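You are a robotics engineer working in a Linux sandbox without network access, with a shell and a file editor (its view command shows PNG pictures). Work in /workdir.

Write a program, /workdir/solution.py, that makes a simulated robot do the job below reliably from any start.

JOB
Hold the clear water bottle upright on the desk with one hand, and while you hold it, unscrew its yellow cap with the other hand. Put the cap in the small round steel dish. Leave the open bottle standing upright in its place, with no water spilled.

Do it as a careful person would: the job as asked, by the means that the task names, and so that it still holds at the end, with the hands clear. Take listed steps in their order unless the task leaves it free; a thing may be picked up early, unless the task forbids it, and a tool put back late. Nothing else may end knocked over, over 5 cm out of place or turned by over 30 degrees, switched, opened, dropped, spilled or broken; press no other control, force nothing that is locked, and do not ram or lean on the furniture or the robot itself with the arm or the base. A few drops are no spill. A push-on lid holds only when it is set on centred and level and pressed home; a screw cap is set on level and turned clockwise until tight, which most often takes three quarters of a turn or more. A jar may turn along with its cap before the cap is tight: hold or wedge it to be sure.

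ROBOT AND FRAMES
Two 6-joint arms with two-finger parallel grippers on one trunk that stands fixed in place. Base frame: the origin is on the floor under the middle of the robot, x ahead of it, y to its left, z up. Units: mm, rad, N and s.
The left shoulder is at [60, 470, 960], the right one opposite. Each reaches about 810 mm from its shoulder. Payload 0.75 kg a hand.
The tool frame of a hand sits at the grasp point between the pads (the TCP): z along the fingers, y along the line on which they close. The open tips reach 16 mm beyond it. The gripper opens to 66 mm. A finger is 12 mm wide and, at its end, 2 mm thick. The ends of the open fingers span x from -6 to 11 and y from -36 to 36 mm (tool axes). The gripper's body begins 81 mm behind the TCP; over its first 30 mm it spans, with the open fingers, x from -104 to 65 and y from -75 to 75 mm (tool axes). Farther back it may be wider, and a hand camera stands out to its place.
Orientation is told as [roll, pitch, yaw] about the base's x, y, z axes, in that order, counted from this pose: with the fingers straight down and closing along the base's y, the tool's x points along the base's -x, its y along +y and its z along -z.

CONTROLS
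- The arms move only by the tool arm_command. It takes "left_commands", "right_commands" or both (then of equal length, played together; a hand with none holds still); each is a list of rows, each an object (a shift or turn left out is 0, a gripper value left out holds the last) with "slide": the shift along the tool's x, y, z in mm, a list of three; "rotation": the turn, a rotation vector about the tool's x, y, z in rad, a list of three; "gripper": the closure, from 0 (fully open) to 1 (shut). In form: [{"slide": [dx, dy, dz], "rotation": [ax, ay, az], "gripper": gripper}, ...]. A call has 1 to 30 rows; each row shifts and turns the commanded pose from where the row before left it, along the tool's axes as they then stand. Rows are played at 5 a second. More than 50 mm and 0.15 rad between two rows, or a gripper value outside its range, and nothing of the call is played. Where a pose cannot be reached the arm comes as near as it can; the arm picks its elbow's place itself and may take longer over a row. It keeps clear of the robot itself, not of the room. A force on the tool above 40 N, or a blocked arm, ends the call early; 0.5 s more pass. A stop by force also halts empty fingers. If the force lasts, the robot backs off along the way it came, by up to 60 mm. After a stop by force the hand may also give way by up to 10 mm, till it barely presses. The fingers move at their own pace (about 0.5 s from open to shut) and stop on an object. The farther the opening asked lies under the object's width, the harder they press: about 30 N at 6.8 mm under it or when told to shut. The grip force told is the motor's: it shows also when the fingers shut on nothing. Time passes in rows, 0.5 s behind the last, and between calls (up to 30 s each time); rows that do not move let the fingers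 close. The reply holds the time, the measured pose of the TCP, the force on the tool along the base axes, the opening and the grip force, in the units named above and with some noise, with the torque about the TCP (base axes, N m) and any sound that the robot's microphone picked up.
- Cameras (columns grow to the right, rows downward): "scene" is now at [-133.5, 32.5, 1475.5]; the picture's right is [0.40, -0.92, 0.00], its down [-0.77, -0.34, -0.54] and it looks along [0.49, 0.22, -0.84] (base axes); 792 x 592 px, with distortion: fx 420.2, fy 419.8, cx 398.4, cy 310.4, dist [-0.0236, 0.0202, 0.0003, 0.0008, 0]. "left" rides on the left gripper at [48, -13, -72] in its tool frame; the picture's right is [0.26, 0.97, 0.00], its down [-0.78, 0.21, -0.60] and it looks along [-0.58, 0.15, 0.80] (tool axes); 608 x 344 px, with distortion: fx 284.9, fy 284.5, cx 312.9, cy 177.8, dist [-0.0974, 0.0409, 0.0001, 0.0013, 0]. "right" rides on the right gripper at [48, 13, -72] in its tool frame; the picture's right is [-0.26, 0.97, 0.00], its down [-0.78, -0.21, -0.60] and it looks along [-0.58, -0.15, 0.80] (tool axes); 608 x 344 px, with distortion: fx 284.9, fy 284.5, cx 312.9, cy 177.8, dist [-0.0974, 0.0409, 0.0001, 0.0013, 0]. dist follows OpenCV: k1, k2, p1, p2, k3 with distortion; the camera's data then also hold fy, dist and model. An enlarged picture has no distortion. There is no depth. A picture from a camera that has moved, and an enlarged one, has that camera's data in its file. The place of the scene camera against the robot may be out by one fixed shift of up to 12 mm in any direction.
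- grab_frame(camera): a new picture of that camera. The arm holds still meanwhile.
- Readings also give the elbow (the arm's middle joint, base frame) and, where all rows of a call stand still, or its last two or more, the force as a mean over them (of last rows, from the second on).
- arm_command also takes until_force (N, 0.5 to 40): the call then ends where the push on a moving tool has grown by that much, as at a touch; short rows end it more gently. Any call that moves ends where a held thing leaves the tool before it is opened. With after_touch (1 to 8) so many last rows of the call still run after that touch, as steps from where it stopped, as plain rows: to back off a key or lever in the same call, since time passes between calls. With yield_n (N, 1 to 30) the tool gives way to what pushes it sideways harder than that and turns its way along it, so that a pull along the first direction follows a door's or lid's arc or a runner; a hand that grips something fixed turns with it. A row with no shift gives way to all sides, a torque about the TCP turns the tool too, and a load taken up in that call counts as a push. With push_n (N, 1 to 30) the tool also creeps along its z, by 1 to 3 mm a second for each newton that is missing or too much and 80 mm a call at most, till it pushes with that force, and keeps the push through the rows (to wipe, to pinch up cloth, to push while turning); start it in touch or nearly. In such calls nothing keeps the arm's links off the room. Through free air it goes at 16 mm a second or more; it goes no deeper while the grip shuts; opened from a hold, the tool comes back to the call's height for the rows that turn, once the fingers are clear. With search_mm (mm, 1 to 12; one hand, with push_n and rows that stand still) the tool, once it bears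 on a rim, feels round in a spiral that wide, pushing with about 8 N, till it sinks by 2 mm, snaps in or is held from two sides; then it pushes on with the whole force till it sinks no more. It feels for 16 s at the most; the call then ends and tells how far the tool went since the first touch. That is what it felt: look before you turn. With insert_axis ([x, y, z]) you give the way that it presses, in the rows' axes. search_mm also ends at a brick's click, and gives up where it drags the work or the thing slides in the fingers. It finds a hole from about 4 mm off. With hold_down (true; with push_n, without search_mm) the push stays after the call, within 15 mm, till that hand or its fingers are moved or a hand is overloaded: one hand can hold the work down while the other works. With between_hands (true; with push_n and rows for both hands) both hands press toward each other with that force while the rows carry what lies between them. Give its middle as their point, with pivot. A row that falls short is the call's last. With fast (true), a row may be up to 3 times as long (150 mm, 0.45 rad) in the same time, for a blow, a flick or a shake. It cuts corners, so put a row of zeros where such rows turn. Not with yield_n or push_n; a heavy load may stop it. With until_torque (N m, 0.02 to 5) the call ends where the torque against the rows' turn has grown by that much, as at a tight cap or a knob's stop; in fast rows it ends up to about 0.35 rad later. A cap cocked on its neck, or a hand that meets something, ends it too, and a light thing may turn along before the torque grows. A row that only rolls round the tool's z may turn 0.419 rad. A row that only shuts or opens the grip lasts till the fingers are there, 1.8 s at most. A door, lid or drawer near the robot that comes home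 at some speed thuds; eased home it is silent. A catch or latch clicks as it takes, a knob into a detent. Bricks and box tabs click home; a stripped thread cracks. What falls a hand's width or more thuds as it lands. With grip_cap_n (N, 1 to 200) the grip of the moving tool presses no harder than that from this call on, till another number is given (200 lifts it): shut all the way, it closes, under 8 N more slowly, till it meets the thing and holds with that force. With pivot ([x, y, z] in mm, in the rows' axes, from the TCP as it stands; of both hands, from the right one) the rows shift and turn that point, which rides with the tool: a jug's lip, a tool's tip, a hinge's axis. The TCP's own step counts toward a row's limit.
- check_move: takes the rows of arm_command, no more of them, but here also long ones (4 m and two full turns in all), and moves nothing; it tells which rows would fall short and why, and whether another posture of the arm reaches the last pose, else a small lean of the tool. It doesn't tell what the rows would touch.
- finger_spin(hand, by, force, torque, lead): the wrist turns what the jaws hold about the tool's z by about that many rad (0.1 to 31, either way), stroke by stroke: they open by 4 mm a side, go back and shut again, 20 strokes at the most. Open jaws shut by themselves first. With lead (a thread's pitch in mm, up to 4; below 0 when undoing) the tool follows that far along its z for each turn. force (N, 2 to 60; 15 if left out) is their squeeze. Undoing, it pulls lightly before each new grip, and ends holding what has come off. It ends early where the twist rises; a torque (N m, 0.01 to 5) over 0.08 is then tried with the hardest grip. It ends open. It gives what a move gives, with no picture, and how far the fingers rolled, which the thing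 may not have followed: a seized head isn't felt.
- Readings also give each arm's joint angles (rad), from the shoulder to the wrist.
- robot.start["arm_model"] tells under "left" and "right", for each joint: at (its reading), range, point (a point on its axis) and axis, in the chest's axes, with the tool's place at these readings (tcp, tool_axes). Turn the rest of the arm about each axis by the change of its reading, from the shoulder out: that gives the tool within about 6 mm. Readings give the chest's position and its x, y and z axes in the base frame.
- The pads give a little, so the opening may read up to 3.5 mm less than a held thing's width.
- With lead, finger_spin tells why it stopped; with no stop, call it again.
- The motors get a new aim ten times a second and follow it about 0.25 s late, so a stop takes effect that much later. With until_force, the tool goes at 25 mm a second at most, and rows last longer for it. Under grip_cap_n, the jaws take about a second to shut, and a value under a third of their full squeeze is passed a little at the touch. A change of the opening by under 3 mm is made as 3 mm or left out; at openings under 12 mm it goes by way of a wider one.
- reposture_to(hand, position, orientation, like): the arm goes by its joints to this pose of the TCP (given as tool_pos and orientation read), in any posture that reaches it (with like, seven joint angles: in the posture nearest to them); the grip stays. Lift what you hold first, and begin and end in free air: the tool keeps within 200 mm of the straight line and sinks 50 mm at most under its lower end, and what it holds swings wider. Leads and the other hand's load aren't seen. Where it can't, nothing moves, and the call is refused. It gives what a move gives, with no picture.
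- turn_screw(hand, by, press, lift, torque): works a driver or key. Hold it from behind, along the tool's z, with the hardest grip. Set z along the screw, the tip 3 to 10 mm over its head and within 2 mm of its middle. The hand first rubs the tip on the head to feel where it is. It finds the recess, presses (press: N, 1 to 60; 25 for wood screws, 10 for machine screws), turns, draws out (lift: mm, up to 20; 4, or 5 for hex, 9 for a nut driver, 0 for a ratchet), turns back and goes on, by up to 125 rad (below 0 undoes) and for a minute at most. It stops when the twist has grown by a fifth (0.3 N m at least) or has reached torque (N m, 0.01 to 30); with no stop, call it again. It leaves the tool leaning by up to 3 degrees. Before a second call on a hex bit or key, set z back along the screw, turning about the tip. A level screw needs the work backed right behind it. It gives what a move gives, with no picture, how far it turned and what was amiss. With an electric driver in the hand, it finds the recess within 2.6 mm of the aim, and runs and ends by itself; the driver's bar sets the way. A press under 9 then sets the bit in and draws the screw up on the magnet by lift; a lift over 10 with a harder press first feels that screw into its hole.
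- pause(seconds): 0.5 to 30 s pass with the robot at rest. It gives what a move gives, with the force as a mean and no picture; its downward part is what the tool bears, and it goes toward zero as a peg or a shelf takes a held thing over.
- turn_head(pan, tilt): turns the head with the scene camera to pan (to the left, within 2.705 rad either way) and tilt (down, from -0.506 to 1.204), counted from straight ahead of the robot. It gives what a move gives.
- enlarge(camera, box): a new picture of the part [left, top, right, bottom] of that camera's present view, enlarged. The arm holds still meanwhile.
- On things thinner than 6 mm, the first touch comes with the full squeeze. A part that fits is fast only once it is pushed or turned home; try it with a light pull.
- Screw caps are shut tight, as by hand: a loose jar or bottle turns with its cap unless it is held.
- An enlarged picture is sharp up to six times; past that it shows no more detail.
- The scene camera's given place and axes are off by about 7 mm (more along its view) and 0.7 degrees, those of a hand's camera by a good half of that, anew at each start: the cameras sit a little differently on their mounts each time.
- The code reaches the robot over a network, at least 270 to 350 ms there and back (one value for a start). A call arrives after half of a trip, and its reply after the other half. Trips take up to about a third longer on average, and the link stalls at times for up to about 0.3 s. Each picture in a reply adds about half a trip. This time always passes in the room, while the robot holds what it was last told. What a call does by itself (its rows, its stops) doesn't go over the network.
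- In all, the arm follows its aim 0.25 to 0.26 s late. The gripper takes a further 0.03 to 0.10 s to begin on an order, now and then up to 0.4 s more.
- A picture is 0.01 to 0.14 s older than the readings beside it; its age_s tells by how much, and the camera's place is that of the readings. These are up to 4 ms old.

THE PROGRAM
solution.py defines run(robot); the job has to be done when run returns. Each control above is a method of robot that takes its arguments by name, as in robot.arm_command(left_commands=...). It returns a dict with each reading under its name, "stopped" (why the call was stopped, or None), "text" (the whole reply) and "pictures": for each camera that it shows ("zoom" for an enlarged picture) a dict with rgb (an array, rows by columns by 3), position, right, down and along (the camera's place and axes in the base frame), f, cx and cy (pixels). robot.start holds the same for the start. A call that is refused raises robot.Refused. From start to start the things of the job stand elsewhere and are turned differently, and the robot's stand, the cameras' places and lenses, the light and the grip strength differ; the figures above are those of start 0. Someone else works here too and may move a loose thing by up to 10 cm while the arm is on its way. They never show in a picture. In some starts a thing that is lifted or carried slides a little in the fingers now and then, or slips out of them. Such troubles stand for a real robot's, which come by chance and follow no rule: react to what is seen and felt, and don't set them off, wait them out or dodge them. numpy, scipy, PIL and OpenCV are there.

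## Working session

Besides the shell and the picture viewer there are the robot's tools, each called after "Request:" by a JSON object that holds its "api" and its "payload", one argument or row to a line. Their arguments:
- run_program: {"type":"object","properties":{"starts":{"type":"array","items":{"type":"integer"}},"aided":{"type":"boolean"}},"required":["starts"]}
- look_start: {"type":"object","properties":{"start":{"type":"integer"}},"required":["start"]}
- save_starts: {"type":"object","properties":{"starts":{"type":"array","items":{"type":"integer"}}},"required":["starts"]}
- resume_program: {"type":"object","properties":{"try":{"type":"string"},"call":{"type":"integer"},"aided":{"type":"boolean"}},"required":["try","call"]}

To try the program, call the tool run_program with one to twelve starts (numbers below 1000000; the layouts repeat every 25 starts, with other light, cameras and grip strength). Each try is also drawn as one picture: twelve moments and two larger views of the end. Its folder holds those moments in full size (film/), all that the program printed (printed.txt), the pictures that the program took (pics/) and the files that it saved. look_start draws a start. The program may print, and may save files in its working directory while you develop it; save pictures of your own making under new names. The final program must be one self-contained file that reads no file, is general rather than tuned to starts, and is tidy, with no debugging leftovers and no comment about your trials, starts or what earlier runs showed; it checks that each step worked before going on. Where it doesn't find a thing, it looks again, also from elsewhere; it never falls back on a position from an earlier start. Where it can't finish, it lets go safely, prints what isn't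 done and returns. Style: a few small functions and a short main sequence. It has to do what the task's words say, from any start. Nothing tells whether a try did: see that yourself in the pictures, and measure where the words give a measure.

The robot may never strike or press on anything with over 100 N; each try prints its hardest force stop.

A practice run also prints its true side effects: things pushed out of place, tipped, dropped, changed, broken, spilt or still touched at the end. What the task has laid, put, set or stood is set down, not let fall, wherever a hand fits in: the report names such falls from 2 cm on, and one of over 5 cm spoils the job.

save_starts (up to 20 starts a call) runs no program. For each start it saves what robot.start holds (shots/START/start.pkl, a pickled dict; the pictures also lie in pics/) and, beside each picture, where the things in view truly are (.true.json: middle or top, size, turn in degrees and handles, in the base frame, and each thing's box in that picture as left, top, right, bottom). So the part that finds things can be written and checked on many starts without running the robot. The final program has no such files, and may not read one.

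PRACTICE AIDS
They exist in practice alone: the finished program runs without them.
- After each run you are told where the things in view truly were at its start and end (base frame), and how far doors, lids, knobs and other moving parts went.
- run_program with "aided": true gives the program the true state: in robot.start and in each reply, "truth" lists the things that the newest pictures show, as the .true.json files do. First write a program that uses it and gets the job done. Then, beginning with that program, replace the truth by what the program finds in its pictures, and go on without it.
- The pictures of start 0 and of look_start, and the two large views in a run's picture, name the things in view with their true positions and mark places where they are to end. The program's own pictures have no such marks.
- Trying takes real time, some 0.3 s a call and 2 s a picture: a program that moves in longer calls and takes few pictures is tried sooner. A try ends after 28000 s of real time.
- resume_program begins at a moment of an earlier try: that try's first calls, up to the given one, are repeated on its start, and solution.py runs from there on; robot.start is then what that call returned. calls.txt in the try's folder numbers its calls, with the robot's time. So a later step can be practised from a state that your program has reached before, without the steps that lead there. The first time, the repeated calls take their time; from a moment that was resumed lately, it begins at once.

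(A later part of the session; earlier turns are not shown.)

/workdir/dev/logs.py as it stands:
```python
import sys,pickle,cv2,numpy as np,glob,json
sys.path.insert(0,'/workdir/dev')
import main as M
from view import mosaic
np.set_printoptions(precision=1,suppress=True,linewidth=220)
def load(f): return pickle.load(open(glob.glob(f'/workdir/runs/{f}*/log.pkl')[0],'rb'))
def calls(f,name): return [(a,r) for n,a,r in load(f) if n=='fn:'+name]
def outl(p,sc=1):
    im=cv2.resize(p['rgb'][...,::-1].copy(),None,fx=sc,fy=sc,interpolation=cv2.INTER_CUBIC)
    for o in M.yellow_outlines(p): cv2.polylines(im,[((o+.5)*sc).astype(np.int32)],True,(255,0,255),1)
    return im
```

Request:
{"api": "run_program", "payload": {
  "starts": [19,100,117,118,123,133,134,140],
  "aided": true
}}

```text
start 19: the program ran to its end; ended at 170 s after 98 calls; force stops 0; side effects: none; picture: runs/018_start19/film.png
truly, at the start (base frame, mm): water bottle middle [415.0, 111.0, 856.0], turned -128.0 degrees; lid middle [415.0, 111.0, 960.0], turned -128.0 degrees; steel screw dish middle [480.0, -180.0, 760.0], turned -90.0 degrees; new sealing strip length middle [600.0, -24.0, 753.0], turned to -0.0 degrees (shut 0.0, open 50.0); new sealing strip length middle [600.0, -66.0, 753.0], turned to -0.0 degrees (shut 0.0, open 50.0); new sealing strip length middle [600.0, -108.0, 753.0], turned to 0.0 degrees (shut 0.0, open 50.0)
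truly, at the end (base frame, mm): water bottle middle [417.0, 112.0, 856.0], turned -127.0 degrees
truly, parts that move: new sealing strip length turns from 0 (shut) to 50 (open) degrees: -0 at the start, -0 to -0 on the way, -0 at the end; new sealing strip length turns from 0 (shut) to 50 (open) degrees: -0 at the start, -0 to -0 on the way, -0 at the end; new sealing strip length turns from 0 (shut) to 50 (open) degrees: 0 at the start, 0 to 0 on the way, 0 at the end; new sealing strip length turns from 0 (shut) to 50 (open) degrees: -0 at the start, -0 to -0 on the way, -0 at the end; new sealing strip length turns from 0 (shut) to 50 (open) degrees: 0 at the start, 0 to 0 on the way, 0 at the end; new sealing strip length turns from 0 (shut) to 50 (open) degrees: -0 at the start, -0 to -0 on the way, -0 at the end; new sealing strip length turns from 0 (shut) to 50 (open) degrees: -0 at the start, -0 to -0 on the way, -0 at the end
====================================================================================================================================================================================================================================================================================================================================================================================================================================================================================================================================================================================================================================================================================================================================================================================================================================================================================================================================================================================================================================================================================================================================================================================================================================================================================================================================================================================================================================================================================================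===============================================================================================================================================================================================================================================================================================================================================================================================================================================================================================================================================================================================================================================================================================================================================================================================================================================================================================================================================================================================================================================================================================

start 100: the program ran to its end; ended at 181 s after 108 calls; force stops 2, the hardest at 40 N; side effects: none; picture: runs/018_start100/film.png
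truly, at the start (base frame, mm): water bottle middle [367.0, 83.0, 856.0], turned 75.0 degrees; lid middle [367.0, 83.0, 960.0], turned 75.0 degrees; steel screw dish middle [480.0, -180.0, 760.0], turned -90.0 degrees; new sealing strip length middle [600.0, -24.0, 753.0], turned to -0.0 degrees (shut 0.0, open 50.0); new sealing strip length middle [600.0, -66.0, 753.0], turned to -0.0 degrees (shut 0.0, open 50.0)
truly, at the end (base frame, mm): water bottle middle [373.0, 91.0, 857.0], turned 77.0 degrees
truly, parts that move: new sealing strip length turns from 0 (shut) to 50 (open) degrees: -0 at the start, -0 to -0 on the way, -0 at the end; new sealing strip length turns from 0 (shut) to 50 (open) degrees: -0 at the start, -0 to -0 on the way, -0 at the end; new sealing strip length turns from 0 (shut) to 50 (open) degrees: 0 at the start, 0 to 0 on the way, 0 at the end; new sealing strip length turns from 0 (shut) to 50 (open) degrees: 0 at the start, 0 to 0 on the way, 0 at the end; new sealing strip length turns from 0 (shut) to 50 (open) degrees: -0 at the start, -0 to -0 on the way, -0 at the end; new sealing strip length turns from 0 (shut) to 50 (open) degrees: -0 at the start, -0 to -0 on the way, -0 at the end
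================================================================================================================================================================================================================================================================================================================================================================================================================================================================================================================================================================================================================================================================================================================================================================================================================================================================================================================================================================================================================================================================================================================================================================================================================================================================================================================================================================================================================================================================================================================================================================================================================================================================================================================================================================================================================================================================================================================================================================================================================================================================================================================================================================================================================================================================================================================================================================================================================================================================================================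===================================================================================================

start 117: the program ran to its end; ended at 140 s after 73 calls; force stops 0; side effects: none; picture: runs/018_start117/film.png
truly, at the start (base frame, mm): water bottle middle [395.0, -73.0, 856.0], turned 3.0 degrees; lid middle [395.0, -73.0, 960.0], turned 3.0 degrees; steel screw dish middle [480.0, -230.0, 760.0], turned -90.0 degrees; new sealing strip length middle [600.0, -284.0, 753.0], turned to -0.0 degrees (shut 0.0, open 50.0); new sealing strip length middle [600.0, -242.0, 753.0], turned to 0.0 degrees (shut 0.0, open 50.0); new sealing strip length middle [600.0, -326.0, 753.0], turned to -0.0 degrees (shut 0.0, open 50.0); new sealing strip middle [600.0, -200.0, 754.0], turned -90.0 degrees; new sealing strip length middle [600.0, -158.0, 753.0], turned to 0.0 degrees (shut 0.0, open 50.0); new sealing strip length middle [600.0, -116.0, 753.0], turned to -0.0 degrees (shut 0.0, open 50.0)
truly, at the end (base frame, mm): water bottle middle [395.0, -75.0, 856.0], turned 3.0 degrees; lid middle [471.0, -226.0, 760.0], turned -122.0 degrees
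truly, parts that move: new sealing strip length turns from 0 (shut) to 50 (open) degrees: -0 at the start, -0 to -0 on the way, -0 at the end; new sealing strip length turns from 0 (shut) to 50 (open) degrees: 0 at the start, 0 to 0 on the way, 0 at the end; new sealing strip length turns from 0 (shut) to 50 (open) degrees: -0 at the start, -0 to -0 on the way, -0 at the end; new sealing strip length turns from 0 (shut) to 50 (open) degrees: 0 at the start, 0 to 0 on the way, 0 at the end; new sealing strip length turns from 0 (shut) to 50 (open) degrees: -0 at the start, -0 to -0 on the way, -0 at the end; new sealing strip length turns from 0 (shut) to 50 (open) degrees: -0 at the start, -0 to -0 on the way, -0 at the end
=================================================================================================================================================================================================================================================================================================================================================================================================================================================================================================================================================================================================================================================================================================================================================================================================================================================================================================================================================================================================================================================================================================================================================================================================================================================================================================================================================================================================================================================================================================================================================================================================================================================================================================================================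==================================================================================================================================================================================================================================================================================================================================================================================================================================================================================================================================================================================================================================================================================================================================================================================================================================================================

start 118: the program ran to its end; ended at 144 s after 77 calls; force stops 0; side effects: none; picture: runs/018_start118/film.png
truly, at the start (base frame, mm): water bottle middle [387.0, -72.0, 856.0], turned -176.0 degrees; lid middle [387.0, -72.0, 960.0], turned -176.0 degrees; steel screw dish middle [430.0, -180.0, 760.0], turned -90.0 degrees; new sealing strip length middle [550.0, -24.0, 753.0], turned to -0.0 degrees (shut 0.0, open 50.0); new sealing strip length middle [550.0, -66.0, 753.0], turned to -0.0 degrees (shut 0.0, open 50.0); new sealing strip length middle [550.0, -276.0, 753.0], turned to -0.0 degrees (shut 0.0, open 50.0); new sealing strip length middle [550.0, -234.0, 753.0], turned to -0.0 degrees (shut 0.0, open 50.0); new sealing strip length middle [550.0, -192.0, 753.0], turned to 0.0 degrees (shut 0.0, open 50.0); new sealing strip middle [550.0, -150.0, 754.0], turned -90.0 degrees
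truly, at the end (base frame, mm): water bottle middle [385.0, -70.0, 857.0], turned -171.0 degrees
truly, parts that move: new sealing strip length turns from 0 (shut) to 50 (open) degrees: -0 at the start, -0 to -0 on the way, -0 at the end; new sealing strip length turns from 0 (shut) to 50 (open) degrees: -0 at the start, -0 to -0 on the way, -0 at the end; new sealing strip length turns from 0 (shut) to 50 (open) degrees: -0 at the start, -0 to -0 on the way, -0 at the end; new sealing strip length turns from 0 (shut) to 50 (open) degrees: -0 at the start, -0 to -0 on the way, -0 at the end; new sealing strip length turns from 0 (shut) to 50 (open) degrees: 0 at the start, 0 to 0 on the way, 0 at the end; new sealing strip length turns from 0 (shut) to 50 (open) degrees: 0 at the start, 0 to 0 on the way, 0 at the end; grey mouse left button slides from 0 (shut) to 1 (open) mm: -0 at the start, -0 to -0 on the way, -0 at the end
===========================================================================================================================================================================================================================================================================================================================================================================================================================================================================================================================================================================================================================================================================================================================================================================================================================================================================================================================================================================================================================================================================================================================================================================================================================================================================================================================================================================================================================================================================================================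========================================================================================================================================================================================================================================================================================================================================================================================================================================================================================================================================================================================================================================================================================================================================================================================================================================================================================================================================================================================================================================================================================

start 123: the program ran to its end; ended at 146 s after 83 calls; force stops 0; side effects: none; picture: runs/018_start123/film.png
truly, at the start (base frame, mm): water bottle middle [398.0, 115.0, 856.0], turned -52.0 degrees; lid middle [398.0, 115.0, 960.0], turned -52.0 degrees; steel screw dish middle [480.0, -130.0, 760.0], turned -90.0 degrees; new sealing strip length middle [600.0, -16.0, 753.0], turned to -0.0 degrees (shut 0.0, open 50.0); new sealing strip length middle [600.0, -58.0, 753.0], turned to 0.0 degrees (shut 0.0, open 50.0); new sealing strip length middle [600.0, 26.0, 753.0], turned to -0.0 degrees (shut 0.0, open 50.0); new sealing strip middle [600.0, -100.0, 754.0], turned -90.0 degrees
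truly, at the end (base frame, mm): water bottle middle [398.0, 114.0, 856.0], turned -52.0 degrees
truly, parts that move: new sealing strip length turns from 0 (shut) to 50 (open) degrees: -0 at the start, -0 to -0 on the way, -0 at the end; new sealing strip length turns from 0 (shut) to 50 (open) degrees: 0 at the start, 0 to 0 on the way, 0 at the end; new sealing strip length turns from 0 (shut) to 50 (open) degrees: -0 at the start, -0 to -0 on the way, -0 at the end; new sealing strip length turns from 0 (shut) to 50 (open) degrees: 0 at the start, 0 to 0 on the way, 0 at the end; new sealing strip length turns from 0 (shut) to 50 (open) degrees: -0 at the start, -0 to -0 on the way, -0 at the end; new sealing strip length turns from 0 (shut) to 50 (open) degrees: -0 at the start, -0 to -0 on the way, -0 at the end
=============================================================================================================================================================================================================================================================================================================================================================================================================================================================================================================================================================================================================================================================================================================================================================================================================================================================================================================================================================================================================================================================================================================================================================================================================================================================================================================================================================================================================================================================================================================================================================================================================================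======================================================================================================================================================================================================================================================================================================================================================================================================================================================================================================================================================================================================================================================================================================================================================================================================================================================================================================================================================================

start 133: the program ran to its end; ended at 301 s after 167 calls; force stops 0; side effects: water bottle/cap on the floor; picture: runs/018_start133/film.png
truly, at the start (base frame, mm): water bottle middle [361.0, -73.0, 856.0], turned 119.0 degrees; lid middle [361.0, -73.0, 960.0], turned 119.0 degrees; steel screw dish middle [480.0, -180.0, 760.0], turned -90.0 degrees; new sealing strip length middle [600.0, -192.0, 753.0], turned to 0.0 degrees (shut 0.0, open 50.0); new sealing strip middle [600.0, -150.0, 754.0], turned -90.0 degrees; new sealing strip length middle [600.0, -234.0, 753.0], turned to -0.0 degrees (shut 0.0, open 50.0); new sealing strip length middle [600.0, -108.0, 753.0], turned to 0.0 degrees (shut 0.0, open 50.0); new sealing strip length middle [600.0, -276.0, 753.0], turned to -0.0 degrees (shut 0.0, open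 50.0); new sealing strip length middle [600.0, -24.0, 753.0], turned to -0.0 degrees (shut 0.0, open 50.0); new sealing strip length middle [600.0, -66.0, 753.0], turned to -0.0 degrees (shut 0.0, open 50.0)
truly, at the end (base frame, mm): water bottle middle [361.0, -72.0, 856.0], turned 119.0 degrees
truly, parts that move: new sealing strip length turns from 0 (shut) to 50 (open) degrees: 0 at the start, 0 to 0 on the way, 0 at the end; new sealing strip length turns from 0 (shut) to 50 (open) degrees: -0 at the start, -0 to -0 on the way, -0 at the end; new sealing strip length turns from 0 (shut) to 50 (open) degrees: 0 at the start, 0 to 0 on the way, 0 at the end; new sealing strip length turns from 0 (shut) to 50 (open) degrees: -0 at the start, -0 to -0 on the way, -0 at the end; new sealing strip length turns from 0 (shut) to 50 (open) degrees: -0 at the start, -0 to -0 on the way, -0 at the end; new sealing strip length turns from 0 (shut) to 50 (open) degrees: -0 at the start, -0 to -0 on the way, -0 at the end
============================================================================================================================================================================================================================================================================================================================================================================================================================================================================================================================================================================================================================================================================================================================================================================================================================================================================================================================================================================================================================================================================================================================================================================================================================================================================================================================================================================================================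=======================================================================================================================================================================================================================================================================================================================================================================================================================================================================================================================================================================================================================================================================================================================================================================================================================================================================================================================================================================================================================================================================================================================================================================================

start 134: the program ran to its end; ended at 252 s after 138 calls; force stops 0; side effects: none; picture: runs/018_start134/film.png
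truly, at the start (base frame, mm): water bottle middle [474.0, 197.0, 856.0], turned 173.0 degrees; lid middle [474.0, 197.0, 960.0], turned 173.0 degrees; steel screw dish middle [480.0, -130.0, 760.0], turned -90.0 degrees; new sealing strip length middle [600.0, -16.0, 753.0], turned to -0.0 degrees (shut 0.0, open 50.0); new sealing strip length middle [600.0, 26.0, 753.0], turned to -0.0 degrees (shut 0.0, open 50.0); new sealing strip length middle [600.0, -58.0, 753.0], turned to 0.0 degrees (shut 0.0, open 50.0); new sealing strip middle [600.0, -100.0, 754.0], turned -90.0 degrees
truly, at the end (base frame, mm): water bottle middle [475.0, 194.0, 857.0], turned 175.0 degrees
truly, parts that move: new sealing strip length turns from 0 (shut) to 50 (open) degrees: -0 at the start, -0 to -0 on the way, -0 at the end; new sealing strip length turns from 0 (shut) to 50 (open) degrees: -0 at the start, -0 to -0 on the way, -0 at the end; new sealing strip length turns from 0 (shut) to 50 (open) degrees: 0 at the start, 0 to 0 on the way, 0 at the end; new sealing strip length turns from 0 (shut) to 50 (open) degrees: 0 at the start, 0 to 0 on the way, 0 at the end; new sealing strip length turns from 0 (shut) to 50 (open) degrees: -0 at the start, -0 to -0 on the way, -0 at the end; new sealing strip length turns from 0 (shut) to 50 (open) degrees: -0 at the start, -0 to -0 on the way, -0 at the end; rubber sealing strip length turns from 0 (shut) to 50 (open) degrees: -0 at the start, -0 to -0 on the way, -0 at the end; grey mouse rear side button slides from 0 (shut) to 1 (open) mm: -0 at the start, -0 to -0 on the way, -0 at the end
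================================================================================================================================================================================================================================================================================================================================================================================================================================================================================================================================================================================================================================================================================================================================================================================================================================================================================================================================================================================================================================================================================================================================================================================================================================================================================================================================================================================================================================================================================================================================================================================================================================================================================================================================================================================================================================================================================================================================================================================================================================================================================================================================================================================================================================================================================================================================================================================================================================================================================================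===================================================================================================

start 140: the program ran to its end; ended at 178 s after 102 calls; force stops 0; side effects: none; picture: runs/018_start140/film.png
truly, at the start (base frame, mm): water bottle middle [438.0, -77.0, 856.0], turned 79.0 degrees; lid middle [438.0, -77.0, 960.0], turned 79.0 degrees; steel screw dish middle [480.0, -180.0, 760.0], turned -90.0 degrees
truly, at the end (base frame, mm): water bottle middle [439.0, -79.0, 856.0], turned 79.0 degrees
truly, parts that move: new sealing strip length turns from 0 (shut) to 50 (open) degrees: -0 at the start, -0 to -0 on the way, -0 at the end; new sealing strip length turns from 0 (shut) to 50 (open) degrees: -0 at the start, -0 to -0 on the way, -0 at the end; new sealing strip length turns from 0 (shut) to 50 (open) degrees: -0 at the start, -0 to -0 on the way, -0 at the end; new sealing strip length turns from 0 (shut) to 50 (open) degrees: 0 at the start, 0 to 0 on the way, 0 at the end; new sealing strip length turns from 0 (shut) to 50 (open) degrees: 0 at the start, 0 to 0 on the way, 0 at the end; new sealing strip length turns from 0 (shut) to 50 (open) degrees: -0 at the start, -0 to -0 on the way, -0 at the end; new sealing strip length turns from 0 (shut) to 50 (open) degrees: -0 at the start, -0 to -0 on the way, -0 at the end
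================================================================================================================================================================================================================================================================================================================================================================================================================================================================================================================================================================================================================================================================================================================================================================================================================================================================================================================================================================================================================================================================================================================================================================================================================================================================================================================================================================================================================================================================================================================================================================================================================================================================================================================================================================================================================================================================================================================================================================================================================================================================================================================================================================================================================================================================================================================================================================================================================================================================================================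===================================================================================================
```

```bash
cd /workdir && dev/py dev/report.py 018
```

```text
018_start19 bottle[415. 111.] maxmove 3 maxz 857 tilt 1 yaw 1 dishmove 0 cap-dish [-60. 290. 217.] t3
      l51.8 r30.6 r30.6 r30.6 r30.6 com:T 
      FORCED DROP at [ 430.   102.  1032.4] move 2 
      #71 !! arm_command stopped=None ['heard: thud']
      r0.0 find_dish? is_:F loose([461.3 82.2 758. ], False) 
      Setback: the left hand has no clear way down to the desk. find_dish? is_:F loose([461.3 82.2 758. ], False) 
      Setback: the left hand has no clear way down to the desk. find_dish? is_:F loose([461.3 82.2 758. ], False) 
      Setback: the left hand has no clear way down to the desk. 
      Not done: the cap or the bottle isn't seen in its place.
018_start100 bottle[367.  83.] maxmove 10 maxz 858 tilt 4 yaw 3 dishmove 0 cap-dish [-16.  -6.  10.] t90
      l52.8 
      #49 !! arm_command stopped=stopped in row 2 (right hand): the force on the tool passed its limit at 40 N (the readings are from after the stop); the commanded pose is now
      r30.5 
      #65 !! arm_command stopped=stopped in row 2 (right hand): the force on the tool passed its limit at 40 N (the readings are from after the stop); the commanded pose is now
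      r30.5 r30.8 r30.8 com:T 
      FORCED DROP at [ 456.  -190.8  880.1] move 5 
      #93 !! arm_command stopped=None ['heard: thud']
      r0.0 find_dish? put:F is_:T loose([ 466.8 -186.1 758. ], True)
018_start117 bottle[395. -73.] maxmove 2 maxz 857 tilt 1 yaw 1 dishmove 0 cap-dish [-9.  4.  0.] t0
      l53.4 r30.6 r30.4 com:T 
      FORCED DROP at [ 490.6 -241.  1030.2] move 4 
      #56 !! arm_command stopped=None ['heard: thud']
      r0.0 put:F is_:T loose([ 484.1 -240.3 758. ], True)
018_start118 bottle[387. -72.] maxmove 3 maxz 857 tilt 2 yaw 5 dishmove 1 cap-dish [ 0. 10.  0.] t180
      l51.8 r30.7 r30.0 com:T 
      FORCED DROP at [ 442.5 -205.5  880.2] move 5 r0.0 put:F is_:T loose([ 416.2 -175.9 758. ], True)
018_start123 bottle[398. 115.] maxmove 2 maxz 857 tilt 0 yaw 0 dishmove 1 cap-dish [ 4. -3.  0.] t180
      l52.5 r30.3 r30.6 r30.3 r30.6 com:T 
      FORCED DROP at [ 449.  -135.4  883.5] move 5 
      #68 !! arm_command stopped=None ['heard: thud']
      r0.0 put:F is_:T loose([ 479.3 -124.6 758. ], True)
018_start133 bottle[361. -73.] maxmove 3 maxz 857 tilt 2 yaw 0 dishmove 0 cap-dish [-116.  104.  216.] t2
      l52.2 r30.3 r30.3 com:T 
      FORCED DROP at [ 361.7  -70.3 1032.4] move 2 
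      #59 !! arm_command stopped=None ['heard: thud, thud, thud, thud']
      r0.0 spot_loose_cap? spot_loose_cap? spot_loose_cap? spot_loose_cap? spot_loose_cap? spot_loose_cap? spot_loose_cap? spot_loose_cap? spot_loose_cap? 
      Setback: the cap can't be found. close_in? close_in? find_cap? close_in? close_in? 
      Setback: the bottle can't be gripped. close_in? find_cap? close_in? find_cap? close_in? find_cap? close_in? 
      Setback: the bottle can't be gripped. 
      Not done: the cap isn't in the dish.
018_start134 bottle[474. 197.] maxmove 3 maxz 857 tilt 1 yaw 2 dishmove 0 cap-dish [2. 1. 0.] t0
      close_in? r45.0 l30.3 l30.6 com:T 
      FORCED DROP at [ 481.2  378.6 1066. ] move 3 
      #74 !! arm_command stopped=None ['heard: thud']
      l0.0 find_dish? is_:F loose([400. 164.2 758. ], False) l30.3 lay[467.1 0. 753.8] r30.6 is_:T put:T
018_start140 bottle[438. -77.] maxmove 2 maxz 857 tilt 1 yaw 1 dishmove 1 cap-dish [-87. 104.   6.] t90
      l52.2 r30.4 r30.6 r30.4 r30.4 com:T 
      FORCED DROP at [ 459.7 -234.5 1032.1] move 4 
      #70 !! arm_command stopped=None ['heard: thud']
      r0.0 put:F find_dish? is_:F loose([404.6 -79.4 758. ], False) 
      Setback: the left hand has no clear way down to the desk. find_dish? is_:F loose([404.6 -79.4 758. ], False) 
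      Setback: the left hand has no clear way down to the desk. find_dish? is_:F loose([404.6 -79.4 758. ], False) 
      Setback: the left hand has no clear way down to the desk. 
      Not done: the cap or the bottle isn't seen in its place.
```

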